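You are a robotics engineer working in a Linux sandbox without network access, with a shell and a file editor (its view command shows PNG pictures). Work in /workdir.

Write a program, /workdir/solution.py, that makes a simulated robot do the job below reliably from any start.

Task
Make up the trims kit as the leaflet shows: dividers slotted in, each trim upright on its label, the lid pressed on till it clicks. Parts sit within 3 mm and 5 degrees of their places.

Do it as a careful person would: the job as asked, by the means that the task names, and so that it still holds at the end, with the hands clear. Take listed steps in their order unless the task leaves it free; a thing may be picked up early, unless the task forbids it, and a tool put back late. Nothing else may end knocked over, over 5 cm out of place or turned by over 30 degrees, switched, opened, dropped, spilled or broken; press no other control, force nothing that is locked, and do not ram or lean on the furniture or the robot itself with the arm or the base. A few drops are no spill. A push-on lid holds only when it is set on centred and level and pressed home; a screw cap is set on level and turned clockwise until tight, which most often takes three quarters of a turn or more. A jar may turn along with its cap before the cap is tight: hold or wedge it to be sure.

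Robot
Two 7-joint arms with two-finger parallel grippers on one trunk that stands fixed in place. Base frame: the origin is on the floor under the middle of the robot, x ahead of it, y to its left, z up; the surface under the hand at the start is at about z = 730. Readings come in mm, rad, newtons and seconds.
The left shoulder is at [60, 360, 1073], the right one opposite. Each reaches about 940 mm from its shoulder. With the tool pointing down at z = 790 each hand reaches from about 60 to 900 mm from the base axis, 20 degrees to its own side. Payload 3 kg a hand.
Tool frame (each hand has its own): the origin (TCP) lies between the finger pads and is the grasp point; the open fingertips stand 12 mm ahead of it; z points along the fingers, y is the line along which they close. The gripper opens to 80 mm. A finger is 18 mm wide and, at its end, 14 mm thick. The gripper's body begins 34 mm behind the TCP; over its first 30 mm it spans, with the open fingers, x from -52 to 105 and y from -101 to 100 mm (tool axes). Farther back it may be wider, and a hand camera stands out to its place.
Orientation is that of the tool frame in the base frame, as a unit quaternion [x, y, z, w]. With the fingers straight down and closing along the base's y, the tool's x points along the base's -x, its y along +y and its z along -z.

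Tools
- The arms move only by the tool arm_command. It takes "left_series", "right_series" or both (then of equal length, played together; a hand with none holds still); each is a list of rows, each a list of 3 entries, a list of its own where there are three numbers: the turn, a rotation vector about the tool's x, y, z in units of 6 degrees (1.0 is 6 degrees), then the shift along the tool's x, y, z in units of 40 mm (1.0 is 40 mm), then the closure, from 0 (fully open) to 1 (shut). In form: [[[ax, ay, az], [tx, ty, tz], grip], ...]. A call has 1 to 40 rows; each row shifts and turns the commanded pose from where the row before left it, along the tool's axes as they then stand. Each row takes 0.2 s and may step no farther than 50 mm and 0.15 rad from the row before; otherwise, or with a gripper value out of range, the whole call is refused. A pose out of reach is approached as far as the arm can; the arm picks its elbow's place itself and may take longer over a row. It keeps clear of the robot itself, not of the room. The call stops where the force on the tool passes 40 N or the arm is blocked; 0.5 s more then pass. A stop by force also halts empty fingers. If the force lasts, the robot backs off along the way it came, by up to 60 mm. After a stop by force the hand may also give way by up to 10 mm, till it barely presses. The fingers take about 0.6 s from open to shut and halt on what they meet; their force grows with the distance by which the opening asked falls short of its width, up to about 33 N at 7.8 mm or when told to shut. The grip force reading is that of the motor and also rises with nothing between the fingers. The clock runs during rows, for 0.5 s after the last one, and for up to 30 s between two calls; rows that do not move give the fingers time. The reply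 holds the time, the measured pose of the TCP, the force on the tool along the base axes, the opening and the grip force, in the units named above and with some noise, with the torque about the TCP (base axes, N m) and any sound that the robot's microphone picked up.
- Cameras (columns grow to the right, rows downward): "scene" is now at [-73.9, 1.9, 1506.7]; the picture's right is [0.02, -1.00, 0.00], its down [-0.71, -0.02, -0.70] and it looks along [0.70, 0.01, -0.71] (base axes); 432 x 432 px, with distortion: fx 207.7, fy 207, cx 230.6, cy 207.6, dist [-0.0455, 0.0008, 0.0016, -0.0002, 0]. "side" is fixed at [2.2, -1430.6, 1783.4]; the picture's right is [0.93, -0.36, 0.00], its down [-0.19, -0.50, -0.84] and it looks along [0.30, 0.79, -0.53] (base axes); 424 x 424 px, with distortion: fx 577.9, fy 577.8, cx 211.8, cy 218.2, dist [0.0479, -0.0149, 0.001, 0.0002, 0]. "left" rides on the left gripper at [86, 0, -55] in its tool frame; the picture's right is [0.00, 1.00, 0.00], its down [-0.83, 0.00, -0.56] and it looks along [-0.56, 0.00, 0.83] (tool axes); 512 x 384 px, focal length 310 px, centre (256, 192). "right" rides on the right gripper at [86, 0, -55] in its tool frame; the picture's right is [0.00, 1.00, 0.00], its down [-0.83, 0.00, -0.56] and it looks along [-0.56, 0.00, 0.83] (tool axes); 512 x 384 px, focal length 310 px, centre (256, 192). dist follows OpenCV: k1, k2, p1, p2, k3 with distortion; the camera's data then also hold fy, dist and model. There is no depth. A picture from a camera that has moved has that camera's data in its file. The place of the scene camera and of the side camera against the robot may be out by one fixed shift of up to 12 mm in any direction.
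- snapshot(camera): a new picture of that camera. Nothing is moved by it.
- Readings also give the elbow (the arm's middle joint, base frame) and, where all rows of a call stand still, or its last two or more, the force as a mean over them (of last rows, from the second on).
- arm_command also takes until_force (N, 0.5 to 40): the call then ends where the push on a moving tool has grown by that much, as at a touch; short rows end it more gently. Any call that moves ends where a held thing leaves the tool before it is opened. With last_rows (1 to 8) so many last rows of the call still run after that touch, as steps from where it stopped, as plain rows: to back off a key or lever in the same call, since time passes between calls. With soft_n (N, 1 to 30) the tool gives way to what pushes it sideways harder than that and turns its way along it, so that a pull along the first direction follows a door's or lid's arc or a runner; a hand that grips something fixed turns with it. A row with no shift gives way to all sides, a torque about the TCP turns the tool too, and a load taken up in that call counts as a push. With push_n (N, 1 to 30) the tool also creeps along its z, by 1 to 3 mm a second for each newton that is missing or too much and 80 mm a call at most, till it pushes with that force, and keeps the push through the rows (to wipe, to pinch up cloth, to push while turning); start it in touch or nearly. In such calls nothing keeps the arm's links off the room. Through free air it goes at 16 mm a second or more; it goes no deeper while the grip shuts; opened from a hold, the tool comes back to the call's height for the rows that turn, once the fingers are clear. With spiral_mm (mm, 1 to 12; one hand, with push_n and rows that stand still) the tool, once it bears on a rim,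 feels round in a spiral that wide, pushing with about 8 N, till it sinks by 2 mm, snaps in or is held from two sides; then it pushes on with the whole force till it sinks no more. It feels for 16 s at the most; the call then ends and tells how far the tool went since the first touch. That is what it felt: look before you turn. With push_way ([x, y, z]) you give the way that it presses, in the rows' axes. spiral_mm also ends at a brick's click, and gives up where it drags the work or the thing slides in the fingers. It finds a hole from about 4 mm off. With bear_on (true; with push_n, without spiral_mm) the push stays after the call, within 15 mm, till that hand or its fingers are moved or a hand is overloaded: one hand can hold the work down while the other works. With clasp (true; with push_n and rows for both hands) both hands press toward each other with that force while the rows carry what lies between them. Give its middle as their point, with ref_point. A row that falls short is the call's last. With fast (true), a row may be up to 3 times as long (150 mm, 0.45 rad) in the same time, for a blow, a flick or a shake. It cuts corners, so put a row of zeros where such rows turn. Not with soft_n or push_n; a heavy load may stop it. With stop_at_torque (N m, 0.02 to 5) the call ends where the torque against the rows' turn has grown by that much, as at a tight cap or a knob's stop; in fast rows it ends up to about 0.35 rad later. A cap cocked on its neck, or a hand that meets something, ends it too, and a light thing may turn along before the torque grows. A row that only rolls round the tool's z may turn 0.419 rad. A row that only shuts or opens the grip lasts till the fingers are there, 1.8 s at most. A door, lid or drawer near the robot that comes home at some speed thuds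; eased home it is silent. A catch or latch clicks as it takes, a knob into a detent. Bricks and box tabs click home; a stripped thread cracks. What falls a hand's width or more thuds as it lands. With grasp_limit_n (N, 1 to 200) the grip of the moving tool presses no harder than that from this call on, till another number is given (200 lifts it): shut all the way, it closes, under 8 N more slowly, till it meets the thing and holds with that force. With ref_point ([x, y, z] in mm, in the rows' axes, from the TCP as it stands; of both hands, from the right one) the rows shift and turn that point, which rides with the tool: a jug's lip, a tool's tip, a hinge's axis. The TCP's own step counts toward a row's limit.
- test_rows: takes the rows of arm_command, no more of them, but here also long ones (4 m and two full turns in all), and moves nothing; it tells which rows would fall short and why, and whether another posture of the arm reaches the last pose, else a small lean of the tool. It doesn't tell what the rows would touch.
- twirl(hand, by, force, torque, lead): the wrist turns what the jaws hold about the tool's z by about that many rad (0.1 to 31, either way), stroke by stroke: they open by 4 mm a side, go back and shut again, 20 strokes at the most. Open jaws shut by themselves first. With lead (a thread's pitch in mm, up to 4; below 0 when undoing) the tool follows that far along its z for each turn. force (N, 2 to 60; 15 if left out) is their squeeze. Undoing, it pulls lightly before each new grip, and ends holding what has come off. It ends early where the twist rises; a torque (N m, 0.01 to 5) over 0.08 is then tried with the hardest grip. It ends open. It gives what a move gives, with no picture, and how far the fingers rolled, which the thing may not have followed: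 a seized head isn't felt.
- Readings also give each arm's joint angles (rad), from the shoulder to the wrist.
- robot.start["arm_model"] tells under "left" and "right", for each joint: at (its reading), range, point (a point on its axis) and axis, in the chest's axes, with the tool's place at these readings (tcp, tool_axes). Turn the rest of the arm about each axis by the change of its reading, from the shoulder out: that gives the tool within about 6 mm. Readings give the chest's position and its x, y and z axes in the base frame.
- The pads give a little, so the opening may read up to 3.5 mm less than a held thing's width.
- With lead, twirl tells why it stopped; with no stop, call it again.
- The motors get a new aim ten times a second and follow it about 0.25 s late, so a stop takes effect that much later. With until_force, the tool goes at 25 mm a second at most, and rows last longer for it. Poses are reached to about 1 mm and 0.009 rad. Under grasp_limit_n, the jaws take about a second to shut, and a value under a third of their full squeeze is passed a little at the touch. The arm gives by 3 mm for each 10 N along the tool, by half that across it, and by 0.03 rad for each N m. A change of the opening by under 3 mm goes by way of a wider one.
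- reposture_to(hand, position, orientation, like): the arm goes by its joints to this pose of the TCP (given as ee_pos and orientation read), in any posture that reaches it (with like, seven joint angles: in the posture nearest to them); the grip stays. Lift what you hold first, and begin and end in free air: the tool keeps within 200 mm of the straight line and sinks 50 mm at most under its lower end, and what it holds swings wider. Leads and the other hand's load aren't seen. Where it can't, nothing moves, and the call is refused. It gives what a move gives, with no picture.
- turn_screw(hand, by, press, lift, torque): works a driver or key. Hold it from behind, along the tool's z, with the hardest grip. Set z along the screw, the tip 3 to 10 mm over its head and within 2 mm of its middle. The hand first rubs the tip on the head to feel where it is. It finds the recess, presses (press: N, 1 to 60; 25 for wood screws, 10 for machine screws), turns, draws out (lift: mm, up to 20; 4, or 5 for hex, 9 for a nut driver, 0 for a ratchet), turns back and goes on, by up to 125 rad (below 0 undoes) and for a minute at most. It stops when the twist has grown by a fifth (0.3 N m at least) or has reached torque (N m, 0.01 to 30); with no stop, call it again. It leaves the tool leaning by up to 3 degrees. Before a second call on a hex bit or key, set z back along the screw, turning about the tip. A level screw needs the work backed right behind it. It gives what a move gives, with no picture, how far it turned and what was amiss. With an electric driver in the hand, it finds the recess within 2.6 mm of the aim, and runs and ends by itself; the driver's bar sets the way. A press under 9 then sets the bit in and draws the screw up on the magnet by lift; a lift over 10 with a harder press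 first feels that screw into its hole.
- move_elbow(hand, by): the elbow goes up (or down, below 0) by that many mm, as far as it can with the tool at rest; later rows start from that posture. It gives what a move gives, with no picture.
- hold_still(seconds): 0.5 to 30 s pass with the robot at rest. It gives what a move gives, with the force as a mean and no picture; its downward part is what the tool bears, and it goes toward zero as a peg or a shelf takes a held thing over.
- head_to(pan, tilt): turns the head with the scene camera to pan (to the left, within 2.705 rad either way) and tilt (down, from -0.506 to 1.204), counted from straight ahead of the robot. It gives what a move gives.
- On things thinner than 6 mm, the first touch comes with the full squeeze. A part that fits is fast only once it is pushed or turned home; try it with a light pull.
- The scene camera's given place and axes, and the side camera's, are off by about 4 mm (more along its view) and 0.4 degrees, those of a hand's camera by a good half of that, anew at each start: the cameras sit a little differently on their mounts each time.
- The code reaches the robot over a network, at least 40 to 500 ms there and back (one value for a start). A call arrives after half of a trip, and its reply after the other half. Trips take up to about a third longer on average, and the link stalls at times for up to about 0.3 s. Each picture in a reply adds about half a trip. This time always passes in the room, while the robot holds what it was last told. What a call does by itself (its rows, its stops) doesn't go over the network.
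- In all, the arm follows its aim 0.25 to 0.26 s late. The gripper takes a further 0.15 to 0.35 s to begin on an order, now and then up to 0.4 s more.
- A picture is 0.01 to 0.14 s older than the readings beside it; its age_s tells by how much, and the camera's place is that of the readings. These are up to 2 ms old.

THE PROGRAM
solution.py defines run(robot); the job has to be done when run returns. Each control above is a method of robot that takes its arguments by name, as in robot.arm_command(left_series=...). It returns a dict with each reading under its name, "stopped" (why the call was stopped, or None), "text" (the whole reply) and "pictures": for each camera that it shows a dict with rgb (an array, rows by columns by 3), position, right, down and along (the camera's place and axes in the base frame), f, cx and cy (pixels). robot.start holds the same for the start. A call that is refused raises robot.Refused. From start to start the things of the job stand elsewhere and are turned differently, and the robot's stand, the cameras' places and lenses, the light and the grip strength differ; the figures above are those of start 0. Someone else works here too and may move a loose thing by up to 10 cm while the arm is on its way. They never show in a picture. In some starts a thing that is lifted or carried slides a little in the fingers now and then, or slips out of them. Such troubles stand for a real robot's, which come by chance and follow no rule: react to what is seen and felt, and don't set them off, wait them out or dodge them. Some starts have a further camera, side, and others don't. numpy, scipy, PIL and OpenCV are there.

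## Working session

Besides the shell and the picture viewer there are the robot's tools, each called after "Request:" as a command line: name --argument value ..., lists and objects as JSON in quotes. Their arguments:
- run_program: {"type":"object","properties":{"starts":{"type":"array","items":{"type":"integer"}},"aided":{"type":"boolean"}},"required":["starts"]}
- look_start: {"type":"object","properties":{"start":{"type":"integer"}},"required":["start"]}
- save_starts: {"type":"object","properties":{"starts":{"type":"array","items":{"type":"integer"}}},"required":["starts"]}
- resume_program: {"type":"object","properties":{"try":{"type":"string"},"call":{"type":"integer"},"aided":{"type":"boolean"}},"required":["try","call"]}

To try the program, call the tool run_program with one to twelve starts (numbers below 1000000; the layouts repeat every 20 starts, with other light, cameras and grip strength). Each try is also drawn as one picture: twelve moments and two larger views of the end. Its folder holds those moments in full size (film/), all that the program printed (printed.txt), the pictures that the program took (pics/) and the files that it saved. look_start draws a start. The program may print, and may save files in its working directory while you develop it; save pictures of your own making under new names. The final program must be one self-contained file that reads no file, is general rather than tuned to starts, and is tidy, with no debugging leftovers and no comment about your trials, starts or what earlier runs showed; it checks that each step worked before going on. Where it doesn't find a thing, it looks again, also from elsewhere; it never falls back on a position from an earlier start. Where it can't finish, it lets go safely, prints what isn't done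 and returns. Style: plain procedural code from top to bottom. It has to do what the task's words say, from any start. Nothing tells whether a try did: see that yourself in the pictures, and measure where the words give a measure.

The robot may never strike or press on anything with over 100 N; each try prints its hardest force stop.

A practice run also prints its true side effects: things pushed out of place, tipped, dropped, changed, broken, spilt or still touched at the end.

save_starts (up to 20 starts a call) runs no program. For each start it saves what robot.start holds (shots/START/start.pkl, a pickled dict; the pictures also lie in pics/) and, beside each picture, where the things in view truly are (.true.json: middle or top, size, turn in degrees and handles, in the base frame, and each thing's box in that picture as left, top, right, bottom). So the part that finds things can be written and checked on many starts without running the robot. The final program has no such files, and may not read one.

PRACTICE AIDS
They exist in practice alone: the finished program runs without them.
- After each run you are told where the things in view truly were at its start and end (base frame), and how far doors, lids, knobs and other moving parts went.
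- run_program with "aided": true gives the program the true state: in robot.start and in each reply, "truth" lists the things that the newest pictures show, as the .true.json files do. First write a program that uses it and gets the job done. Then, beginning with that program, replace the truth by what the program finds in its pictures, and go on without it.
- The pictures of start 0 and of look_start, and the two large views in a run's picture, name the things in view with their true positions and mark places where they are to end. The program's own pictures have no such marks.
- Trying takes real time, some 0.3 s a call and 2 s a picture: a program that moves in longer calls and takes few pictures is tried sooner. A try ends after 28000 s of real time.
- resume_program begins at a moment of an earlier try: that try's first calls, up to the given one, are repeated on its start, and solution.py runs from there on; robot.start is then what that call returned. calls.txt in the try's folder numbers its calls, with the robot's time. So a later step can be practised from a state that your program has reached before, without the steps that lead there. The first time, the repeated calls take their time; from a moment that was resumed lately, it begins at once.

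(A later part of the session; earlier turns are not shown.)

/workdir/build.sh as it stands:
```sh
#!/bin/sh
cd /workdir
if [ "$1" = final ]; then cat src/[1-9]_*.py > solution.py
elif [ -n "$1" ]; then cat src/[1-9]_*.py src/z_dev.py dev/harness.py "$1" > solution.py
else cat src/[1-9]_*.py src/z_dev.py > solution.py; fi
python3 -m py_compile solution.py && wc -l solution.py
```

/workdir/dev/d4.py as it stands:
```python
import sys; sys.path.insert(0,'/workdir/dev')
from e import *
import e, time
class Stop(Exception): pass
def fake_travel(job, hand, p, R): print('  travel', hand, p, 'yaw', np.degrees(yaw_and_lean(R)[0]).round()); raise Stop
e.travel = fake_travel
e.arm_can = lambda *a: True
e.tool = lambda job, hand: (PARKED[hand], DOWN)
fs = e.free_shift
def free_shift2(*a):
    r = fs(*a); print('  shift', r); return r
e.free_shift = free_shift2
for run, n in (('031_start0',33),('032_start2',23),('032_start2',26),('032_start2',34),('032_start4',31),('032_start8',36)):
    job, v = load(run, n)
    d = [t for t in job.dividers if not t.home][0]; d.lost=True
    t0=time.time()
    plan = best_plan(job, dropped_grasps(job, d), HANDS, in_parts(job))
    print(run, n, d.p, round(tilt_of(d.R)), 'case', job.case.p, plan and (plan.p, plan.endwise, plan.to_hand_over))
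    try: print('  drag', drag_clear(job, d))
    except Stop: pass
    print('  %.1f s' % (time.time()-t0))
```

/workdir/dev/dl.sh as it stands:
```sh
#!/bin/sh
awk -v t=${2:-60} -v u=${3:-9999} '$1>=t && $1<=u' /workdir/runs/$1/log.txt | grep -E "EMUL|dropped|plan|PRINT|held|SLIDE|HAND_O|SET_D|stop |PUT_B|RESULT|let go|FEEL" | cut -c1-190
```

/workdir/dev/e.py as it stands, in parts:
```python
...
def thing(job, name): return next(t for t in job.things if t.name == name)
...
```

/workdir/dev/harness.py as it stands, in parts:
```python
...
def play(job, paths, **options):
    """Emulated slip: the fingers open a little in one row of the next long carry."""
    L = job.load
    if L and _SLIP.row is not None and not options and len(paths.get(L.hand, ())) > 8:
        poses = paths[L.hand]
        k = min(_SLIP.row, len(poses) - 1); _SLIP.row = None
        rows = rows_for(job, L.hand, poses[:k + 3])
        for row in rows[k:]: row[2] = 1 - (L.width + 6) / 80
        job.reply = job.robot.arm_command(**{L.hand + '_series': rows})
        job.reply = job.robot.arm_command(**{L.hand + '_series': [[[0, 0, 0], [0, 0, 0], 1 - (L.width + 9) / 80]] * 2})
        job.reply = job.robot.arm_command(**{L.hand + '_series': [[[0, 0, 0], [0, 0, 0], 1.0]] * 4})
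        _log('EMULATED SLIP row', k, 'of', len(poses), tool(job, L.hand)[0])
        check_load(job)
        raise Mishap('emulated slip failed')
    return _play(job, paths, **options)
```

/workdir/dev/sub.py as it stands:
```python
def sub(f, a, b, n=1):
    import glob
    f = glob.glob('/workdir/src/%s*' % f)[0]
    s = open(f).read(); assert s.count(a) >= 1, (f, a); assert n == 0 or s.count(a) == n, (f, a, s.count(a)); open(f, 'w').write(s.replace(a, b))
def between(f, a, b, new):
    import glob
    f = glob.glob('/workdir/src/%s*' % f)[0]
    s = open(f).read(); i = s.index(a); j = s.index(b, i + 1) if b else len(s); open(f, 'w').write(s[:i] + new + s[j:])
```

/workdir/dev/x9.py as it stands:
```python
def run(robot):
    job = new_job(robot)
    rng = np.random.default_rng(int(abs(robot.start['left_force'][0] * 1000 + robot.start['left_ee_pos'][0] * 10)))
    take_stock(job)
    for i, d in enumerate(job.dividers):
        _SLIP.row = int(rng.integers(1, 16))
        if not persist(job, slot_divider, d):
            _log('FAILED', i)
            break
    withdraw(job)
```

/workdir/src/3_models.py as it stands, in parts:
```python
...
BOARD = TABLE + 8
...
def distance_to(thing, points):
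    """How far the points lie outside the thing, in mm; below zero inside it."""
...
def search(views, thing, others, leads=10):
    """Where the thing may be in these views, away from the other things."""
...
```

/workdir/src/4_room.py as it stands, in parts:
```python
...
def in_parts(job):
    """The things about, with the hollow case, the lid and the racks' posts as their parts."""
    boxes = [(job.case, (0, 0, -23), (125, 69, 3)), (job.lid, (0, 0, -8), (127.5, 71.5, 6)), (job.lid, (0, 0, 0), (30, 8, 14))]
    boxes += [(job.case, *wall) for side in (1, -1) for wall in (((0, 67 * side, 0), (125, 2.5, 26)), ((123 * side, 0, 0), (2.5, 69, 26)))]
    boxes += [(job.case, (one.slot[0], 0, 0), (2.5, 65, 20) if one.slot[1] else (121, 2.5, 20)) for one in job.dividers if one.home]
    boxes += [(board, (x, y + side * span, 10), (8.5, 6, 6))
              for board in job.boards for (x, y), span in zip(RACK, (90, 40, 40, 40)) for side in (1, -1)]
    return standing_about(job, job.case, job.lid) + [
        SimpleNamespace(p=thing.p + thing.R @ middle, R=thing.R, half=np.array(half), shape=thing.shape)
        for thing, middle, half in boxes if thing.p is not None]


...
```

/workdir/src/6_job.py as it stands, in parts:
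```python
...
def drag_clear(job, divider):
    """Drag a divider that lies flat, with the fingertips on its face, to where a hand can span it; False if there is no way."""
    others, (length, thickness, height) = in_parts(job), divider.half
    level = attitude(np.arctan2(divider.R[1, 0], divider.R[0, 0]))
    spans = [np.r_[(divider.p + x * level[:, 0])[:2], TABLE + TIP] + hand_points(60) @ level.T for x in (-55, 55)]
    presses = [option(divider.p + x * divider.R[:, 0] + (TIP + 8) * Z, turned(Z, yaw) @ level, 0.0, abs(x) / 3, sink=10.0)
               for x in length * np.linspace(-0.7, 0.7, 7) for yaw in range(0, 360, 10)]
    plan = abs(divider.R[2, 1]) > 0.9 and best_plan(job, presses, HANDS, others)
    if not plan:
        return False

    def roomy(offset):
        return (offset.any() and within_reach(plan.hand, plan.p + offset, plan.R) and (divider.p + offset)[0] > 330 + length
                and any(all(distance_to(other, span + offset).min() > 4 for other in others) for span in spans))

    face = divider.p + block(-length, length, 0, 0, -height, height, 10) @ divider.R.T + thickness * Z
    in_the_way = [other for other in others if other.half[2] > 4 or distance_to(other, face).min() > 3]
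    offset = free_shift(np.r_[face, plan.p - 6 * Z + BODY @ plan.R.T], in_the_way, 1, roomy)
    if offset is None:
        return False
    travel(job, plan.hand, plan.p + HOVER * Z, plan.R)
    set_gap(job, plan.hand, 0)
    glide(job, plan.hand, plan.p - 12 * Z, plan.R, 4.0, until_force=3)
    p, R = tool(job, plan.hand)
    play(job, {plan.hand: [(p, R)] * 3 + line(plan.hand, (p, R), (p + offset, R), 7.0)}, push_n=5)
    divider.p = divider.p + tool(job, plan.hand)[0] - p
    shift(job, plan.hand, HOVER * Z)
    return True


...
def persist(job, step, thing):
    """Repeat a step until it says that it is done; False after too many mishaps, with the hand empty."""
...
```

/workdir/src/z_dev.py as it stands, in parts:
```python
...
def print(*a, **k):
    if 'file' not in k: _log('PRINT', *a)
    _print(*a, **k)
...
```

```bash
cd /workdir && cat > /tmp/ed5.py <<'EOF'
import sys; sys.path.insert(0,'/workdir/dev')
from sub import *
sub('6', '''    in_the_way = [other for other in others if other.half[2] > 4 or distance_to(other, face).min() > 3]
''', '''    in_the_way = [other for other in others if other.name != "board" or face[:, 2].max() < BOARD]
''')
sub('6', 'span + offset).min() > 4 for other', 'span + offset).min() > 8 for other')
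sub('4', 'SimpleNamespace(p=thing.p + thing.R @ middle, R=thing.R, half=np.array(half), shape=thing.shape)', 'SimpleNamespace(name="part", p=thing.p + thing.R @ middle, R=thing.R, half=np.array(half), shape=thing.shape)')
EOF
python3 /tmp/ed5.py && python3 dev/d4.py | grep -E "shift|03"; python3 - <<'EOF'
import re
s=open('/workdir/dev/x9.py').read()
s=s.replace("if not persist(job, slot_divider, d):","if not persist(job, slot_divider, d) or job.faults:")
open('/workdir/dev/x9.py','w').write(s)
s=open('/workdir/dev/harness.py').read()
s=s.replace("(L.width + 9) / 80]] * 2})","(L.width + 12) / 80]] * 3})")
open('/workdir/dev/harness.py','w').write(s)
EOF
sed -i 's/EMUL|dropped/EMUL|DRAG|dropped/' dev/dl.sh; ./build.sh dev/x9.py
```

```text
031_start0 33 [ 665.  -135.8  736.2] 95 case [679.2  24.2 756. ] None
  shift [-80.   0.   0.]
032_start2 23 [ 690.8 -333.2  737. ] 95 case [ 692.9 -205.   756. ] None
  shift [-90. -10.   0.]
032_start2 26 [ 690.5 -323.7  736.3] 94 case [ 692.3 -205.4  756. ] None
  shift [-90. -20.   0.]
032_start2 34 [ 689.9 -312.7  731.9] 91 case [ 672.  -174.3  756. ] None
  shift [-90.   0.   0.]
032_start4 31 [ 505.  -390.6  732.6] 89 case [ 478.4 -253.5  756. ] None
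  shift [-20. -10.   0.]
032_start8 36 [ 641.4 -288.1  732.5] 92 case [ 631.6 -133.   756. ] None
  shift [-80.   0.   0.]
1918 solution.py
```

Request:
run_program --starts '[0,1,2,5,8,10]' --aided true

```text
start 0: the program ran to its end; ended at 556 s after 315 calls; force stops 0; side effects: none; picture: runs/033_start0/film.png
truly, at the start (base frame, mm): trims case middle [682.0, 23.0, 756.0], turned -103.0 degrees; long divider middle [558.0, -305.0, 758.0], turned -90.0 degrees; short divider middle [591.0, -245.0, 758.0], turned -90.0 degrees; short divider middle [621.0, -365.0, 758.0], turned -90.0 degrees; short divider middle [651.0, -245.0, 758.0], turned -90.0 degrees; small white spool middle [692.0, 528.0, 749.0], turned -12.0 degrees; small red spool middle [424.0, 357.0, 749.0], turned 51.0 degrees; small blue spool middle [527.0, 153.0, 749.0], turned -122.0 degrees; needle tube middle [796.0, 424.0, 757.0], turned -8.0 degrees; elastic roll middle [588.0, 302.0, 753.0], turned 144.0 degrees; size label roll middle [611.0, 240.0, 753.0], turned -127.0 degrees; orange button pot middle [457.0, 45.0, 748.0], turned -124.0 degrees; press stud tin middle [465.0, 183.0, 744.0], turned -36.0 degrees; trims case lid middle [751.0, -305.0, 752.0], turned -90.0 degrees; small pink spool middle [578.0, 359.0, 757.0], turned -90.0 degrees; trims kit parts board middle [683.0, -305.0, 740.0], turned -90.0 degrees
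truly, at the end (base frame, mm): trims case middle [656.0, -286.0, 756.0], turned -160.0 degrees; long divider middle [656.0, -286.0, 756.0], turned -160.0 degrees; short divider middle [713.0, -266.0, 756.0], turned -70.0 degrees; short divider middle [641.0, -333.0, 737.0], turned -158.0 degrees; short divider middle [647.0, -425.0, 780.0], turned -69.0 degrees; small white spool middle [690.0, 556.0, 749.0], turned -10.0 degrees; small red spool middle [424.0, 357.0, 749.0], turned 51.0 degrees; small blue spool middle [527.0, 153.0, 749.0], turned -122.0 degrees; needle tube middle [798.0, 513.0, 757.0], turned -4.0 degrees; elastic roll middle [601.0, 375.0, 753.0], turned 150.0 degrees; size label roll middle [630.0, 316.0, 753.0], turned -122.0 degrees; orange button pot middle [457.0, 45.0, 748.0], turned -124.0 degrees; press stud tin middle [465.0, 183.0, 744.0], turned -36.0 degrees; trims case lid middle [767.0, -462.0, 752.0], turned -70.0 degrees; small pink spool middle [586.0, 431.0, 757.0], turned -84.0 degrees; purple button pot middle [655.0, 505.0, 756.0], turned -85.0 degrees
the long divider slipped out of the fingers; trying again
the long divider slipped out of the fingers; trying again
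the short divider slipped out of the fingers; trying again
emulated slip failed; trying again
the case has got out of reach; trying again
the case is nowhere to be seen; trying again
the case is nowhere to be seen; trying again
the short divider caught on the case; trying again
the short divider caught on the case; trying again

start 1: the program ran to its end; ended at 501 s after 262 calls; force stops 0; side effects: none; picture: runs/033_start1/film.png
truly, at the start (base frame, mm): trims case middle [678.0, -40.0, 756.0], turned -90.0 degrees; long divider middle [608.0, -355.0, 758.0], turned -90.0 degrees; short divider middle [641.0, -295.0, 758.0], turned -90.0 degrees; short divider middle [671.0, -415.0, 758.0], turned -90.0 degrees; short divider middle [701.0, -295.0, 758.0], turned -90.0 degrees; small white spool middle [477.0, -11.0, 749.0], turned 143.0 degrees; small red spool middle [900.0, 219.0, 744.0], turned 96.0 degrees; small blue spool middle [455.0, 289.0, 749.0], turned -62.0 degrees; needle tube middle [813.0, -42.0, 749.0], turned 152.0 degrees; elastic roll middle [729.0, 438.0, 745.0], turned -57.0 degrees; size label roll middle [793.0, 96.0, 745.0], turned 112.0 degrees; orange button pot middle [690.0, 195.0, 756.0], turned 93.0 degrees; press stud tin middle [548.0, -106.0, 744.0], turned 76.0 degrees; trims case lid middle [801.0, -355.0, 752.0], turned -90.0 degrees; small pink spool middle [609.0, 284.0, 757.0], turned -87.0 degrees; trims kit parts board middle [733.0, -355.0, 740.0], turned -90.0 degrees
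truly, at the end (base frame, mm): trims case middle [673.0, -47.0, 756.0], turned -90.0 degrees; long divider middle [673.0, -46.0, 756.0], turned 90.0 degrees; short divider middle [674.0, 14.0, 756.0], turned 0.0 degrees; short divider middle [673.0, -46.0, 756.0], turned 0.0 degrees; short divider middle [673.0, -108.0, 756.0], turned -180.0 degrees; small white spool middle [477.0, -11.0, 749.0], turned 143.0 degrees; small red spool middle [900.0, 219.0, 744.0], turned 96.0 degrees; small blue spool middle [455.0, 289.0, 749.0], turned -62.0 degrees; needle tube middle [813.0, -42.0, 749.0], turned 152.0 degrees; elastic roll middle [729.0, 438.0, 745.0], turned -57.0 degrees; size label roll middle [793.0, 96.0, 745.0], turned 112.0 degrees; orange button pot middle [690.0, 195.0, 756.0], turned 93.0 degrees; press stud tin middle [548.0, -106.0, 744.0], turned 76.0 degrees; trims case lid middle [801.0, -355.0, 752.0], turned -90.0 degrees; small pink spool middle [609.0, 284.0, 757.0], turned -87.0 degrees; purple button pot middle [681.0, 355.0, 756.0], turned -87.0 degrees
the long divider slipped out of the fingers; trying again
the long divider caught on the case; trying again
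the short divider slipped out of the fingers; trying again
the short divider slipped out of the fingers; trying again
the short divider slipped out of the fingers; trying again

start 2: the program ran to its end; ended at 1010 s after 487 calls; force stops 0; side effects: none; picture: runs/033_start2/film.png
truly, at the start (base frame, mm): trims case middle [693.0, -205.0, 756.0], turned 22.0 degrees; long divider middle [608.0, -505.0, 758.0], turned -90.0 degrees; short divider middle [641.0, -445.0, 758.0], turned -90.0 degrees; short divider middle [671.0, -565.0, 758.0], turned -90.0 degrees; short divider middle [701.0, -445.0, 758.0], turned -90.0 degrees; small white spool middle [824.0, 95.0, 757.0], turned -92.0 degrees; small red spool middle [568.0, -51.0, 749.0], turned 7.0 degrees; small blue spool middle [866.0, 171.0, 757.0], turned -63.0 degrees; needle tube middle [557.0, 31.0, 741.0], turned -91.0 degrees; elastic roll middle [472.0, 51.0, 745.0], turned 22.0 degrees; size label roll middle [782.0, -4.0, 753.0], turned -179.0 degrees; orange button pot middle [760.0, 190.0, 756.0], turned 170.0 degrees; press stud tin middle [508.0, -115.0, 744.0], turned 104.0 degrees; trims case lid middle [879.0, -567.0, 752.0], turned -6.0 degrees; small pink spool middle [628.0, 159.0, 757.0], turned -90.0 degrees; trims kit parts board middle [733.0, 125.0, 734.0], turned -90.0 degrees
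truly, at the end (base frame, mm): trims case middle [688.0, -200.0, 756.0], turned 22.0 degrees; long divider middle [688.0, -201.0, 756.0], turned 22.0 degrees; short divider middle [632.0, -223.0, 756.0], turned -67.0 degrees; short divider middle [688.0, -201.0, 756.0], turned -68.0 degrees; short divider middle [745.0, -178.0, 756.0], turned -68.0 degrees; small white spool middle [824.0, 95.0, 757.0], turned -92.0 degrees; small red spool middle [568.0, -51.0, 749.0], turned 7.0 degrees; small blue spool middle [866.0, 171.0, 757.0], turned -63.0 degrees; needle tube middle [557.0, 31.0, 741.0], turned -91.0 degrees; elastic roll middle [472.0, 51.0, 745.0], turned 22.0 degrees; size label roll middle [782.0, -4.0, 753.0], turned -179.0 degrees; orange button pot middle [760.0, 190.0, 756.0], turned 170.0 degrees; press stud tin middle [508.0, -115.0, 744.0], turned 104.0 degrees; trims case lid middle [879.0, -567.0, 752.0], turned -6.0 degrees; trims kit parts board middle [733.0, -505.0, 740.0], turned -90.0 degrees
the long divider slipped out of the fingers; trying again
the short divider slipped out of the fingers; trying again
the short divider slipped out of the fingers; trying again
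the short divider slipped out of the fingers; trying again

start 5: the program ran to its end; ended at 611 s after 263 calls; force stops 0; side effects: none; picture: runs/033_start5/film.png
truly, at the start (base frame, mm): trims case middle [727.0, -210.0, 756.0], turned -90.0 degrees; long divider middle [658.0, -505.0, 758.0], turned -90.0 degrees; short divider middle [691.0, -445.0, 758.0], turned -90.0 degrees; short divider middle [721.0, -565.0, 758.0], turned -90.0 degrees; short divider middle [751.0, -445.0, 758.0], turned -90.0 degrees; small white spool middle [869.0, -146.0, 749.0], turned -54.0 degrees; small red spool middle [491.0, 48.0, 749.0], turned 89.0 degrees; small blue spool middle [800.0, 106.0, 757.0], turned -8.0 degrees; needle tube middle [615.0, -217.0, 749.0], turned 122.0 degrees; elastic roll middle [850.0, -210.0, 745.0], turned -42.0 degrees; size label roll middle [587.0, 185.0, 745.0], turned 82.0 degrees; orange button pot middle [661.0, -24.0, 752.0], turned -26.0 degrees; press stud tin middle [675.0, 334.0, 744.0], turned -87.0 degrees; trims case lid middle [851.0, -505.0, 752.0], turned -90.0 degrees; small pink spool middle [678.0, 159.0, 757.0], turned -90.0 degrees
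truly, at the end (base frame, mm): trims case middle [746.0, -221.0, 756.0], turned -98.0 degrees; long divider middle [746.0, -221.0, 756.0], turned -98.0 degrees; short divider middle [774.0, -280.0, 737.0], turned -96.0 degrees; short divider middle [721.0, -565.0, 758.0], turned -90.0 degrees; short divider middle [751.0, -445.0, 758.0], turned -90.0 degrees; small white spool middle [869.0, -146.0, 749.0], turned -54.0 degrees; small red spool middle [491.0, 48.0, 749.0], turned 89.0 degrees; small blue spool middle [800.0, 106.0, 757.0], turned -8.0 degrees; needle tube middle [615.0, -217.0, 749.0], turned 122.0 degrees; elastic roll middle [850.0, -210.0, 745.0], turned -42.0 degrees; size label roll middle [587.0, 185.0, 745.0], turned 82.0 degrees; orange button pot middle [661.0, -24.0, 752.0], turned -26.0 degrees; press stud tin middle [675.0, 334.0, 744.0], turned -87.0 degrees; trims case lid middle [851.0, -505.0, 752.0], turned -90.0 degrees; trims kit parts board middle [783.0, -505.0, 740.0], turned -90.0 degrees
the long divider slipped out of the fingers; trying again
the short divider slipped out of the fingers; trying again
the short divider is nowhere to be seen; trying again
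no hand can get at the short divider; trying again
the fingers did not close on the short divider; trying again
the fingers did not close on the short divider; trying again
the short divider is nowhere to be seen; trying again

start 8: the program ran to its end; ended at 600 s after 237 calls; force stops 0; side effects: none; picture: runs/033_start8/film.png
truly, at the start (base frame, mm): trims case middle [638.0, -134.0, 756.0], turned -94.0 degrees; long divider middle [558.0, -455.0, 758.0], turned -90.0 degrees; short divider middle [591.0, -395.0, 758.0], turned -90.0 degrees; short divider middle [621.0, -515.0, 758.0], turned -90.0 degrees; short divider middle [651.0, -395.0, 758.0], turned -90.0 degrees; small white spool middle [450.0, -36.0, 749.0], turned -66.0 degrees; small red spool middle [548.0, 128.0, 757.0], turned 157.0 degrees; small blue spool middle [749.0, 116.0, 757.0], turned -76.0 degrees; needle tube middle [737.0, 355.0, 749.0], turned -150.0 degrees; elastic roll middle [428.0, 327.0, 745.0], turned 52.0 degrees; size label roll middle [785.0, -196.0, 745.0], turned -34.0 degrees; orange button pot middle [771.0, 178.0, 756.0], turned 65.0 degrees; press stud tin middle [479.0, -127.0, 744.0], turned -55.0 degrees; trims case lid middle [751.0, -455.0, 752.0], turned -90.0 degrees; small pink spool middle [562.0, 206.0, 757.0], turned -90.0 degrees; purple button pot middle [637.0, 273.0, 756.0], turned -90.0 degrees
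truly, at the end (base frame, mm): trims case middle [638.0, -132.0, 756.0], turned -94.0 degrees; long divider middle [637.0, -133.0, 756.0], turned -94.0 degrees; short divider middle [669.0, -169.0, 737.0], turned -82.0 degrees; short divider middle [621.0, -515.0, 758.0], turned -90.0 degrees; short divider middle [651.0, -395.0, 758.0], turned -90.0 degrees; small white spool middle [450.0, -36.0, 749.0], turned -66.0 degrees; small red spool middle [548.0, 128.0, 757.0], turned 157.0 degrees; small blue spool middle [749.0, 116.0, 757.0], turned -76.0 degrees; needle tube middle [737.0, 355.0, 749.0], turned -150.0 degrees; elastic roll middle [428.0, 327.0, 745.0], turned 52.0 degrees; size label roll middle [785.0, -196.0, 745.0], turned -34.0 degrees; orange button pot middle [771.0, 178.0, 756.0], turned 65.0 degrees; press stud tin middle [479.0, -127.0, 744.0], turned -55.0 degrees; trims case lid middle [751.0, -455.0, 752.0], turned -90.0 degrees; trims kit parts board middle [683.0, -455.0, 740.0], turned -90.0 degrees; purple button pot middle [637.0, 273.0, 756.0], turned -90.0 degrees
the long divider slipped out of the fingers; trying again
the short divider slipped out of the fingers; trying again
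no hand can get at the short divider; trying again
no hand can get at the short divider; trying again
no hand can get at the short divider; trying again
the short divider is nowhere to be seen; trying again
no hand can get at the short divider; trying again

start 10: the program ran to its end; ended at 629 s after 273 calls; force stops 0; side effects: none; picture: runs/033_start10/film.png
truly, at the start (base frame, mm): trims case middle [531.0, 1.0, 756.0], turned -19.0 degrees; long divider middle [558.0, -305.0, 758.0], turned -90.0 degrees; short divider middle [591.0, -245.0, 758.0], turned -90.0 degrees; short divider middle [621.0, -365.0, 758.0], turned -90.0 degrees; short divider middle [651.0, -245.0, 758.0], turned -90.0 degrees; small white spool middle [580.0, 512.0, 749.0], turned -173.0 degrees; small red spool middle [779.0, 395.0, 757.0], turned -101.0 degrees; small blue spool middle [785.0, 327.0, 757.0], turned -16.0 degrees; needle tube middle [471.0, 402.0, 749.0], turned 39.0 degrees; elastic roll middle [749.0, 267.0, 753.0], turned 113.0 degrees; size label roll middle [715.0, -87.0, 745.0], turned 164.0 degrees; orange button pot middle [417.0, 234.0, 748.0], turned 89.0 degrees; press stud tin middle [592.0, 239.0, 752.0], turned -122.0 degrees; trims case lid middle [794.0, -430.0, 749.0], turned -107.0 degrees; small pink spool middle [578.0, 359.0, 757.0], turned -90.0 degrees; purple button pot middle [653.0, 427.0, 756.0], turned -90.0 degrees
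truly, at the end (base frame, mm): trims case middle [529.0, -1.0, 756.0], turned -20.0 degrees; long divider middle [529.0, -1.0, 756.0], turned -20.0 degrees; short divider middle [472.0, 20.0, 756.0], turned 70.0 degrees; short divider middle [529.0, -1.0, 756.0], turned -110.0 degrees; short divider middle [586.0, -21.0, 756.0], turned -110.0 degrees; small white spool middle [580.0, 512.0, 749.0], turned -173.0 degrees; small red spool middle [779.0, 395.0, 757.0], turned -101.0 degrees; small blue spool middle [785.0, 327.0, 757.0], turned -16.0 degrees; needle tube middle [471.0, 402.0, 749.0], turned 39.0 degrees; elastic roll middle [749.0, 267.0, 753.0], turned 113.0 degrees; size label roll middle [715.0, -87.0, 745.0], turned 164.0 degrees; orange button pot middle [417.0, 234.0, 748.0], turned 89.0 degrees; press stud tin middle [592.0, 239.0, 752.0], turned -122.0 degrees; trims case lid middle [794.0, -430.0, 749.0], turned -107.0 degrees; small pink spool middle [578.0, 359.0, 757.0], turned -90.0 degrees; purple button pot middle [653.0, 427.0, 756.0], turned -90.0 degrees
the long divider slipped out of the fingers; trying again
the short divider slipped out of the fingers; trying again
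the short divider slipped out of the fingers; trying again
the short divider slipped out of the fingers; trying again
```

```bash
cd /workdir && awk '$1>=300' runs/033_start0/log.txt | grep -vE "fingertips|SLOT_DIV" | cut -c1-180 | head -60
```

```text
  307   held short divider  2.3 [-13.6  -0.   15. ] pitch -0.0
  314   EMULATED SLIP row 12 of 19 [688.2 -33.5 839.2]
  314  PRINT emulated slip failed; trying again
  315   inhand 33 TRUE [-8.7  1.6 27.6] tilt 33
  315   see case [33] True [696.4  76.8 756. ] tilt 0 yaw -110.4 ['e0.61 t0.51 s0.52', 'e0.35 t0.22 s0.32 x'] ERR [-0.6 -0.2  0. ] tilt 0 yaw -111.0
  317   inhand 34 TRUE [-9.   2.  27.1] tilt 33
  317   see case [34] True [717.3 130.4 756. ] tilt 0 yaw -118.0 ['e0.61 t0.51 s0.52', 'e0.33 t0.29 s0.17 x'] ERR [-0.7  0.4  0. ] tilt 0 yaw -118.0
  317   PUT_BACK cpu 71 wall 421
  323    JOINTS right [-0.384, 0.463, 0.335, 2.171, -0.278, 0.534, -1.412] short [ 1.2  0.1 10.7]
  323    stop right [623.4, -380.9, 828.1] [-2.7, 1.6, 7.4] gap 2.1
  324    let go [ 623.4 -380.9  828.1] gap 2.1 -> 17.0 [-2.7, 1.6, 7.4]
  328  PRINT the case has got out of reach; trying again
  328   SLIDE_CASE cpu 71 wall 437
  328    plan 24 ('right', array([643.6, 135.5, 789. ]), 'lean 0 gap 18 cost 9', '', '', '')
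  333    see case [35] False [717.3 130.4 756. ] tilt 0 yaw -118.0 ['e0.35 t0.08 s0.35 x', 'e0.02 t0.06 s0.52 x'] ERR [ 39.3 399.4   0. ] tilt 0 yaw -158.0
  333    FIND_AGAIN  case cpu 72 wall 444
  342     see case [36] False [717.3 130.4 756. ] tilt 0 yaw -118.0 ['e0.28 t0.25 s0.41 x', 'e0.23 t0.26 s0.41 x'] ERR [ 39.3 399.4   0. ] tilt 0 yaw -158.0
  346     see case [37] False [717.3 130.4 756. ] tilt 0 yaw -118.0 ['e0.32 t0.25 s0.23 x', 'e0.22 t0.22 s0.49 x'] ERR [ 39.3 399.4   0. ] tilt 0 yaw -158.0
  354     see case [38] True [ 650.7 -340.4  756. ] tilt 0 yaw -67.9 ['e0.42 t0.30 s0.19', 'e0.12 t0.13 s0.35 x'] ERR [-27.3 -71.4   0. ] tilt 0 yaw -158.0
  360    plan 24 ('right', array([ 727.7, -442.5,  789. ]), 'lean 0 gap 18 cost 16', '', '', '')
  363    see case [39] False [ 650.7 -340.4  756. ] tilt 0 yaw -67.9 ['e0.17 t0.23 s0.13 x', 'e0.04 t0.06 s0.36 x'] ERR [-27.3 -71.4   0. ] tilt 0 yaw -158.0
  363    FIND_AGAIN  case cpu 74 wall 474
  366     see case [40] False [ 650.7 -340.4  756. ] tilt 0 yaw -67.9 ['e0.14 t0.21 s0.40 x'] ERR [-27.3 -71.4   0. ] tilt 0 yaw -158.0
  370     see case [41] False [ 650.7 -340.4  756. ] tilt 0 yaw -67.9 ['e0.16 t0.12 s0.46 x'] ERR [-27.3 -71.4   0. ] tilt 0 yaw -158.0
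  378     see case [42] False [ 650.7 -340.4  756. ] tilt 0 yaw -67.9 [] ERR [-27.3 -71.4   0. ] tilt 0 yaw -158.0
  402     see case [43, 44] False [ 650.7 -340.4  756. ] tilt 0 yaw -67.9 ['e0.21 t0.21 s2.57 x'] ERR [ -31.3 -363.4    0. ] tilt 0 yaw -103.0
  402  PRINT the case is nowhere to be seen; trying again
  402   plan 4 ('right', array([ 623.6, -380.6,  828.1]), 'lean 1 gap 17 cost 1', '', '', '')
  410   JOINTS right [0.133, 0.323, -0.162, 2.178, 0.098, 0.634, -1.677] short [1.4 4.2 1.2]
  410   see short divider [55] True [ 646.2 -421.3  758. ] tilt 0 yaw -68.7 ['e0.69 t0.59 s0.46', 'e0.40 t0.64 s0.62'] ERR [-3.8  8.7  0. ] tilt 0 yaw -69.0
  410   plan 4 ('right', array([ 641.3, -408.8,  773. ]), 'lean 0 gap 17 cost 1', '', '', '')
  417   see short divider [56] True [ 650.2 -431.3  758. ] tilt 0 yaw 111.1 ['e0.48 t0.69 s0.59', 'e0.48 t0.69 s0.59'] ERR [ 0.2 -1.3  0. ] tilt 0 yaw -69.0
  417   plan 4 ('right', array([ 645.3, -418.7,  773. ]), 'lean 0 gap 17 cost 1', '', '', '')
  427   held short divider  2.3 [-13.2   0.   15.4] pitch -0.2
  432   inhand 57 TRUE [ 1.4 -0.  -0.1] tilt 0
  432   see case [57] False [ 650.7 -340.4  756. ] tilt 0 yaw -67.9 ['e0.18 t0.13 s0.45 x'] ERR [ -5.3 -76.4   0. ] tilt 0 yaw -164.0
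  432   FIND_AGAIN  case cpu 82 wall 561
  435    see case [58] False [ 650.7 -340.4  756. ] tilt 0 yaw -67.9 ['e0.12 t0.19 s0.46 x', 'e0.12 t0.19 s0.44 x'] ERR [ -5.3 -76.4   0. ] tilt 0 yaw -164.0
  440    see case [59] False [ 650.7 -340.4  756. ] tilt 0 yaw -67.9 ['e0.28 t0.13 s0.64 x'] ERR [ -5.3 -76.4   0. ] tilt 0 yaw -164.0
  447    see case [60] True [ 622.4 -133.4  756. ] tilt 0 yaw -164.5 ['e0.43 t0.27 s0.30'] ERR [-33.6 130.6   0. ] tilt 0 yaw -164.0
  450   inhand 61 TRUE [1.1 0.5 0.1] tilt 0
  450   see case [61] True [ 616.7 -333.3  756. ] tilt 0 yaw -74.1 ['e0.44 t0.30 s0.16', 'e0.14 t0.10 s0.65 x'] ERR [-39.3 -69.3   0. ] tilt 0 yaw -164.0
  455   inhand 62 TRUE [ 1.8 -0.1  0.4] tilt 0
  455   see case [62] False [ 616.7 -333.3  756. ] tilt 0 yaw -74.1 ['e0.57 t0.22 s0.46 x', 'e0.22 t0.18 s0.56 x'] ERR [-36.3 -54.3   0. ] tilt 0 yaw -158.0
  455   FIND_AGAIN  case cpu 86 wall 600
  458    see case [63] False [ 616.7 -333.3  756. ] tilt 0 yaw -74.1 ['e0.26 t0.14 s0.69 x'] ERR [-36.3 -54.3   0. ] tilt 0 yaw -158.0
  463    see case [64] False [ 616.7 -333.3  756. ] tilt 0 yaw -74.1 [] ERR [-36.3 -54.3   0. ] tilt 0 yaw -158.0
  470    see case [65] False [ 616.7 -333.3  756. ] tilt 0 yaw -74.1 ['e0.16 t0.16 s0.55 x', 'e0.17 t0.14 s0.56 x'] ERR [-36.3 -54.3   0. ] tilt 0 yaw -158.0
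  495    see case [66, 67] False [ 616.7 -333.3  756. ] tilt 0 yaw -74.1 ['e0.16 t0.19 s2.70 x'] ERR [ -65.3 -356.3    0. ] tilt 0 yaw -103.0
  495  PRINT the case is nowhere to be seen; trying again
  503   inhand 78 TRUE [ 2.2  0.4 13.3] tilt 9
  503   see case [78] True [ 543.3 -322.2  756. ] tilt 0 yaw 21.9 ['e0.46 t0.26 s0.35'] ERR [-109.7  -43.2    0. ] tilt 0 yaw -158.0
  507   inhand 79 TRUE [ 3.   0.  14.6] tilt 12
  507   see case [79] False [ 543.3 -322.2  756. ] tilt 0 yaw 21.9 ['e0.30 t0.15 s0.26 x', 'e0.21 t0.17 s0.64 x'] ERR [-109.7  -43.2    0. ] tilt 0 yaw -158.0
  507   FIND_AGAIN  case cpu 93 wall 694
  512    see case [80] True [ 626.2 -289.8  756. ] tilt 0 yaw -158.1 ['e0.42 t0.25 s0.55', 'e0.27 t0.17 s0.68 x'] ERR [-26.8 -10.8   0. ] tilt 0 yaw -158.0
  516   inhand 81 TRUE [ 2.6  0.5 14. ] tilt 12
  516   see case [81] True [ 653.2 -278.9  756. ] tilt 0 yaw -158.2 ['e0.57 t0.43 s0.64', 'e0.51 t0.41 s0.15'] ERR [0.2 0.1 0. ] tilt 0 yaw -158.0
  518   inhand 82 TRUE [ 3.1  0.3 14.6] tilt 12
  518   see case [82] True [ 652.9 -279.4  756. ] tilt 0 yaw -158.3 ['e0.60 t0.44 s0.65'] ERR [-0.1 -0.4  0. ] tilt 0 yaw -158.0
```

```bash
cd /workdir && python3 - <<'EOF'
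import glob,re,numpy as np
n=0; out=[]
for f in sorted(glob.glob('runs/02*/log.txt')+glob.glob('runs/01*/log.txt')):
    name=None; first=True
    for l in open(f):
        m=re.search(r'held (\w+ divider|lid)',l)
        if m: name=m.group(1); first=True
        elif 'held ' in l: name=None
        m=re.search(r'inhand \d+ TRUE \[([^\]]*)\] tilt (\d+)',l)
        if m and name and first:
            first=False; n+=1
            v=np.array(m.group(1).split(),float)
            if np.linalg.norm(v)>2.5 or int(m.group(2))>1: out.append((f[5:17],name,v.tolist(),int(m.group(2))))
print(n); [print(o) for o in out]
EOF
dev/dl.sh 033_start5 200 330;  dev/dl.sh 033_start8 200 330
```

```text
226
('012_start0/l', 'short divider', [0.2, -0.4, 3.4], 3)
('012_start7/l', 'short divider', [0.3, -0.1, 3.4], 3)
('012_start8/l', 'short divider', [0.5, -0.2, 2.3], 2)
('014_start10/', 'long divider', [6.1, 0.6, -0.5], 4)
('014_start10/', 'long divider', [7.6, -0.2, 3.8], 4)
('014_start10/', 'long divider', [5.0, 0.0, 3.2], 3)
('014_start10/', 'long divider', [4.4, -0.1, 4.1], 2)
('014_start12/', 'long divider', [-0.4, 0.5, 4.6], 0)
('014_start14/', 'short divider', [0.3, 0.2, 3.9], 3)
('018_start10/', 'long divider', [-13.2, 0.2, 13.7], 5)
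('018_start10/', 'long divider', [59.5, 339.2, 76.8], 92)
('018_start10/', 'short divider', [6.2, 0.3, -0.1], 0)
('019_start10/', 'short divider', [6.2, 0.0, 4.0], 3)
('020_start10/', 'short divider', [-6.9, -0.1, 3.1], 3)
('020_start10/', 'short divider', [6.6, -0.1, -0.1], 0)
('020_start10/', 'short divider', [-8.4, 0.6, 0.8], 0)
('021_start4/l', 'lid', [-2.9, -0.2, 3.4], 0)
('021_start4/l', 'lid', [-2.0, 0.4, 1.9], 1)
('021_start4/l', 'lid', [-2.3, -0.3, 2.1], 1)
('021_start4/l', 'lid', [-2.2, -0.2, 4.1], 0)
('022_start17/', 'lid', [-2.6, 0.1, 2.8], 2)
('022_start19/', 'lid', [-2.2, -0.6, 2.8], 3)
('022_start32/', 'long divider', [-0.1, 0.6, 2.5], 0)
('022_start53/', 'lid', [-2.6, 0.3, 3.0], 2)
('024_start32/', 'short divider', [6.4, 0.2, 0.4], 0)
('024_start32/', 'short divider', [-6.1, 0.3, 0.3], 0)
('025_start32/', 'short divider', [6.3, -0.1, 0.1], 0)
('025_start32/', 'short divider', [5.2, 0.3, 4.7], 4)
('026_start40/', 'short divider', [-0.1, -0.2, 6.0], 5)
('026_start40/', 'short divider', [0.3, -0.0, 3.4], 3)
('026_start41/', 'long divider', [0.3, -0.4, 2.5], 0)
('026_start41/', 'short divider', [0.9, 0.6, 2.9], 3)
('026_start41/', 'short divider', [0.7, -0.5, 4.2], 3)
('026_start42/', 'long divider', [-60.6, -0.7, -0.2], 0)
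('026_start42/', 'short divider', [2.1, 0.2, 6.9], 5)
('026_start43/', 'lid', [-0.4, -0.1, 6.6], 0)
('026_start45/', 'short divider', [0.7, -0.1, 2.4], 2)
('027_start4/l', 'lid', [-6.3, -0.6, 0.7], 0)
('028_start49/', 'lid', [-0.7, 0.1, 0.7], 3)
('028_start54/', 'long divider', [-61.3, -0.3, -0.0], 0)
('028_start56/', 'lid', [0.1, 0.2, 5.6], 0)
('029_start58/', 'short divider', [2.3, -0.1, 3.6], 3)
  219    dropped [28, 29, 30] 120 (array([ 652.9, -234.2,  798.1]), 'e0.47 t0.49 s1.57 tilt 170', 'ERR [-89.1  50.8  29.1] tilt 70 yaw -133.0')
  219    dropped [28, 29, 30] 200 (array([ 913. , -218.8,  748.3]), 'e0.42 t0.60 s1.22 tilt 134', 'ERR [171.   66.2 -20.7] tilt 70 yaw -133.0')
  219    dropped_in None
  254    dropped [31, 32, 33] 900 (array([941.7, -91.7, 731.5]), 'e0.72 t0.26 s1.70 tilt 135', 'ERR [199.7 193.3 -37.5] tilt 70 yaw -133.0')
  299    dropped [43, 44, 45] 120 (array([ 887.4, -126.6,  807.2]), 'e0.62 t0.29 s1.22 tilt 138', 'ERR [145.4 158.4  38.2] tilt 70 yaw -133.0')
  299    dropped [43, 44, 45] 200 (array([929.4,  82.1, 758.3]), 'e0.61 t0.62 s1.20 tilt 177', 'ERR [187.4 367.1 -10.7] tilt 70 yaw -133.0')
  299    dropped_in None
  299  PRINT the short divider is nowhere to be seen; trying again
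  325    dropped [46, 47, 48] 120 (array([ 892.1, -112.5,  800.2]), 'e0.59 t0.29 s1.27 tilt 124', 'ERR [150.1 172.5  31.2] tilt 70 yaw -133.0')
  325    dropped [46, 47, 48] 200 (array([928.9,  80.1, 759.3]), 'e0.63 t0.61 s1.18 tilt 177', 'ERR [186.9 365.1  -9.7] tilt 70 yaw -133.0')
  325    dropped_in (array([928.9,  80.1, 759.3]), 'e0.63 t0.61 s1.18 tilt 177', 'ERR [186.9 365.1  -9.7] tilt 70 yaw -133.0')
  325    plan 448 None
  325    DRAG_CLEAR short divider cpu 146 wall 499
  325  PRINT no hand can get at the short divider; trying again
  206   stop left [636.6, -145.0, 811.1] [0.8, 0.7, 0.8] gap 2.7
  209   stop left [636.2, -145.8, 771.4] [0.0, 0.1, 0.0] gap 2.7
  212   let go [ 636.2 -145.8  771.4] gap 2.7 -> 12.0 [0.0, 0.1, 0.0]
  221   plan 4 ('right', array([ 591.1, -408.4,  773. ]), 'lean 0 gap 17 cost 1', '', '', '')
  227   plan 4 ('right', array([ 591.1, -408.5,  773. ]), 'lean 0 gap 17 cost 1', '', '', '')
  239   held short divider  2.4 [-13.6   0.   15. ] pitch 0.4
  247   EMULATED SLIP row 14 of 22 [ 641.8 -142.8  835.3]
  248  PRINT the short divider slipped out of the fingers; trying again
  265    dropped [25, 26, 27] 120 (array([ 668.3, -169.3,  738.2]), 'e0.57 t0.59 s2.04 tilt 90', 'ERR [-0.7 -0.3  1.2] tilt 90 yaw -82.0')
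  265    dropped [25, 26, 27] 200 (array([ 696.9, -393.5,  754.6]), 'e0.42 t0.80 s1.14 tilt 174', 'ERR [45.9  1.5 -3.4] tilt 0 yaw -90.0')
  265    dropped_in None
  293    dropped [28, 29, 30] 120 (array([ 669. , -169. ,  738.1]), 'e0.63 t0.59 s2.06 tilt 90', 'ERR [-0.   0.   1.1] tilt 90 yaw -82.0')
  293    dropped_in (array([ 669. , -169. ,  738.1]), 'e0.63 t0.59 s2.06 tilt 90', 'ERR [-0.   0.   1.1] tilt 90 yaw -82.0')
  293    plan 248 None
  293  PRINT no hand can get at the short divider; trying again
  316    dropped [31, 32, 33] 120 (array([ 566.9, -126.8,  762.3]), 'e0.60 t0.29 s1.12 tilt 172', 'ERR [-102.1   42.2   25.3] tilt 90 yaw -82.0')
  316    dropped [31, 32, 33] 200 (array([ 707.6, -444.3,  752.5]), 'e0.44 t0.49 s0.80 tilt 149', 'ERR [ 56.6 -49.3  -5.5] tilt 0 yaw -90.0')
  316    dropped_in None
```

```bash
cd /workdir && for s in 0 1 2 5 8 10; do echo "== $s"; grep -E "EMUL|DRAG|dropped_in|SLIDE|HAND_O|SET_D|PUT_B|RESULT|held.*END|plan .*direct" runs/033_start$s/log.txt | sed -E "s/cpu.*//; s/\(array\(//; s/'//g; s/ERR.*tilt/true tilt/; s/EMULATED SLIP//" | awk '{$1=$1};1' | cut -c1-80 | awk '$1<1000' | head -24 | tr '\n' ';' | cut -c1-1100; echo; done
```

```text
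== 0
110 row 7 of 21 [ 592.7 -211.6 835.6];125 dropped_in [ 572.4, -253.3, 758.5]), e0.78 t0.58 s1.76 tilt 0, true tilt 0 y;125 plan 1456 (right, array([ 571. , -322.3, 773.5]), lean 0 gap 17 cost 48, dir;166 dropped_in [674.4, 10.8, 780.1]), e0.73 t0.45 s1.23 tilt 12, true tilt 12 ya;166 plan 1456 (right, array([677.9, 26.7, 792. ]), lean 12 gap 17 cost 23, direc;227 row 14 of 18 [707.6 77. 836.8];249 dropped_in [691.3, 68.8, 775.7]), e0.67 t0.42 s2.01 tilt 1, true tilt 0 yaw ;249 plan 784 (left, array([665.9, 74.8, 790.5]), lean 1 gap 17 cost 26, direct, ;314 row 12 of 19 [688.2 -33.5 839.2];317 PUT_BACK;328 SLIDE_CASE;540 PUT_BACK;556 RESULT BAD [(889.4, 0, needle tube), (844.0, 0, white spool), (717.7, 0, red;

== 1
110 row 1 of 17 [ 617.2 -317.4 836. ];124 dropped_in [ 611.6, -350.2, 764.9]), e0.78 t0.45 s1.79 tilt 3, true tilt 3 y;124 plan 1456 (right, array([ 613.6, -392.2, 782.3]), lean 3 gap 17 cost 35, dir;198 row 7 of 18 [ 670.9 -126.3 834.5];214 dropped_in [ 668.5, -159.4, 782.1]), e0.98 t0.77 s2.06 tilt 95, true tilt 0 ;236 held short divider ENDWISE 39.1 [52.2 -0. 6.6] pitch 157.9;236 HAND_OVER short divider;308 row 5 of 22 [ 674.1 -387.4 834.3];323 dropped_in [ 670.6, -420.3, 758.8]), e0.76 t0.48 s2.13 tilt 0, true tilt 0 y;323 plan 784 (right, array([ 670.7, -406.8, 773.8]), lean 0 gap 17 cost 20, dire;384 row 15 of 22 [ 668.5 -132.2 837. ];400 dropped_in None;426 dropped_in [ 665.3, -123. , 772.9]), e0.88 t0.62 s1.91 tilt 103, true tilt 0;448 held short divider ENDWISE 39.0 [52.4 0. 7.5] pitch -93.0;448 HAND_OVER short divider;501 RESULT BAD [(444.6, 0, blue spool), (403.9, 0, elastic roll), (335.6, 0, cas;

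== 2
112 row 9 of 16 [ 680.3 -248.2 835.9];127 dropped_in [ 678.1, -355. , 737.2]), e1.17 t0.68 s1.87 tilt 100, true tilt 1;127 DRAG_CLEAR long divider;166 dropped_in [ 608.4, -355.3, 736.5]), e1.15 t0.66 s1.87 tilt 104, true tilt 1;166 DRAG_CLEAR long divider;199 dropped_in [ 606.8, -340.8, 731.5]), e1.10 t0.66 s1.81 tilt 90, true tilt 90;199 DRAG_CLEAR long divider;234 dropped_in [ 589.7, -341.3, 731.7]), e1.14 t0.66 s1.83 tilt 91, true tilt 90;234 DRAG_CLEAR long divider;268 dropped_in [ 580.6, -340.5, 731.5]), e1.09 t0.66 s1.83 tilt 91, true tilt 90;268 DRAG_CLEAR long divider;301 dropped_in [ 571.9, -340.3, 732.1]), e1.14 t0.66 s1.83 tilt 91, true tilt 90;301 DRAG_CLEAR long divider;334 dropped_in [ 562.9, -340.2, 731.5]), e1.17 t0.66 s1.83 tilt 91, true tilt 90;334 DRAG_CLEAR long divider;367 dropped_in [ 554.3, -339.5, 731.8]), e1.11 t0.66 s1.83 tilt 90, true tilt 90;367 DRAG_CLEAR long divider;399 dropped_in [ 545.4, -340. , 732.1]), e1.18 t0.66 s1.83 tilt 91, true tilt 90;399 DRAG_CLEAR long divider;432 dropped_in [ 535.3, -340.4, 731.7]), e1.19 t0.67 s1.83 tilt 90, true tilt 90;

== 5
106 row 11 of 16 [ 726.7 -213.4 834.3];121 dropped_in [ 721.9, -222.8, 779.8]), e0.82 t0.38 s1.75 tilt 12, true tilt 12;121 plan 1456 (right, array([ 721.9, -206.5, 791.8]), lean 12 gap 17 cost 23, di;178 row 7 of 18 [ 703.4 -283.9 835.4];192 dropped_in None;219 dropped_in None;299 dropped_in None;325 dropped_in [928.9, 80.1, 759.3]), e0.63 t0.61 s1.18 tilt 177, true tilt 70 y;325 DRAG_CLEAR short divider;355 dropped_in None;390 dropped_in [ 741.8, -285.3, 768.9]), e0.83 t0.51 s1.85 tilt 70, true tilt 70;427 dropped_in None;454 dropped_in [ 754.9, -277.1, 765.5]), e0.81 t0.50 s1.88 tilt 64, true tilt 70;490 dropped_in None;517 dropped_in None;595 dropped_in None;611 RESULT BAD [(641.6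, 0, press stud tin), (393.2, 0, size label roll), (380.8,;

== 8
123 row 11 of 21 [ 606.8 -257.7 834.5];140 dropped_in [ 611.2, -307.9, 770.8]), e0.92 t0.67 s1.73 tilt 87, true tilt 87;164 held long divider ENDWISE 39.0 [-68.7 0. 10.5] pitch -92.1;164 HAND_OVER long divider;247 row 14 of 22 [ 641.8 -142.8 835.3];265 dropped_in None;293 dropped_in [ 669. , -169. , 738.1]), e0.63 t0.59 s2.06 tilt 90, true tilt 90;316 dropped_in None;343 dropped_in [ 668.8, -169.2, 737.9]), e0.63 t0.59 s2.06 tilt 90, true tilt 90;366 dropped_in None;393 dropped_in [ 669. , -168.7, 738. ]), e0.62 t0.58 s2.06 tilt 88, true tilt 90;415 dropped_in None;442 dropped_in None;531 dropped_in None;560 dropped_in None;590 dropped_in [ 668.8, -169. , 738. ]), e0.64 t0.59 s2.06 tilt 90, true tilt 90;599 RESULT BAD [(585.4, 0, needle tube), (408.4, 0, elastic roll), (377.8, 0, or;

== 10
127 row 2 of 20 [ 557.5 -302.4 832.2];144 dropped_in [ 558.1, -305.3, 758.6]), e0.73 t0.47 s1.88 tilt 0, true tilt 0 y;144 plan 1456 (right, array([ 558. , -331.3, 773.6]), lean 0 gap 17 cost 26, dir;259 row 1 of 16 [ 575.9 -226.8 836.3];276 dropped_in [ 544.1, -260.6, 740.4]), e1.17 t0.73 s1.99 tilt 90, true tilt 0 ;276 DRAG_CLEAR short divider;317 dropped_in [ 521.6, -260.4, 738. ]), e1.18 t0.69 s2.13 tilt 96, true tilt 0 ;338 held short divider ENDWISE 39.0 [-52.2 -0. 12.3] pitch -119.0;338 HAND_OVER short divider;434 row 10 of 18 [542.9 -90. 834.4];452 dropped_in [ 515.3, -132.5, 757.9]), e1.04 t0.67 s2.02 tilt 84, true tilt 0 ;479 held short divider ENDWISE 38.8 [52. 0. 11.] pitch -130.9;479 HAND_OVER short divider;566 row 11 of 14 [583.8 -35.3 828.9];584 dropped_in [594.1, -19.8, 797.1]), e0.85 t0.45 s1.45 tilt 5, true tilt 0 yaw;584 plan 784 (right, array([589.1, -33.7, 810.9]), lean 5 gap 17 cost 21, direct;628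 RESULT BAD [(505.8, 3, case lid), (466.5, 0, white spool), (443.0, 0, red sp;
```

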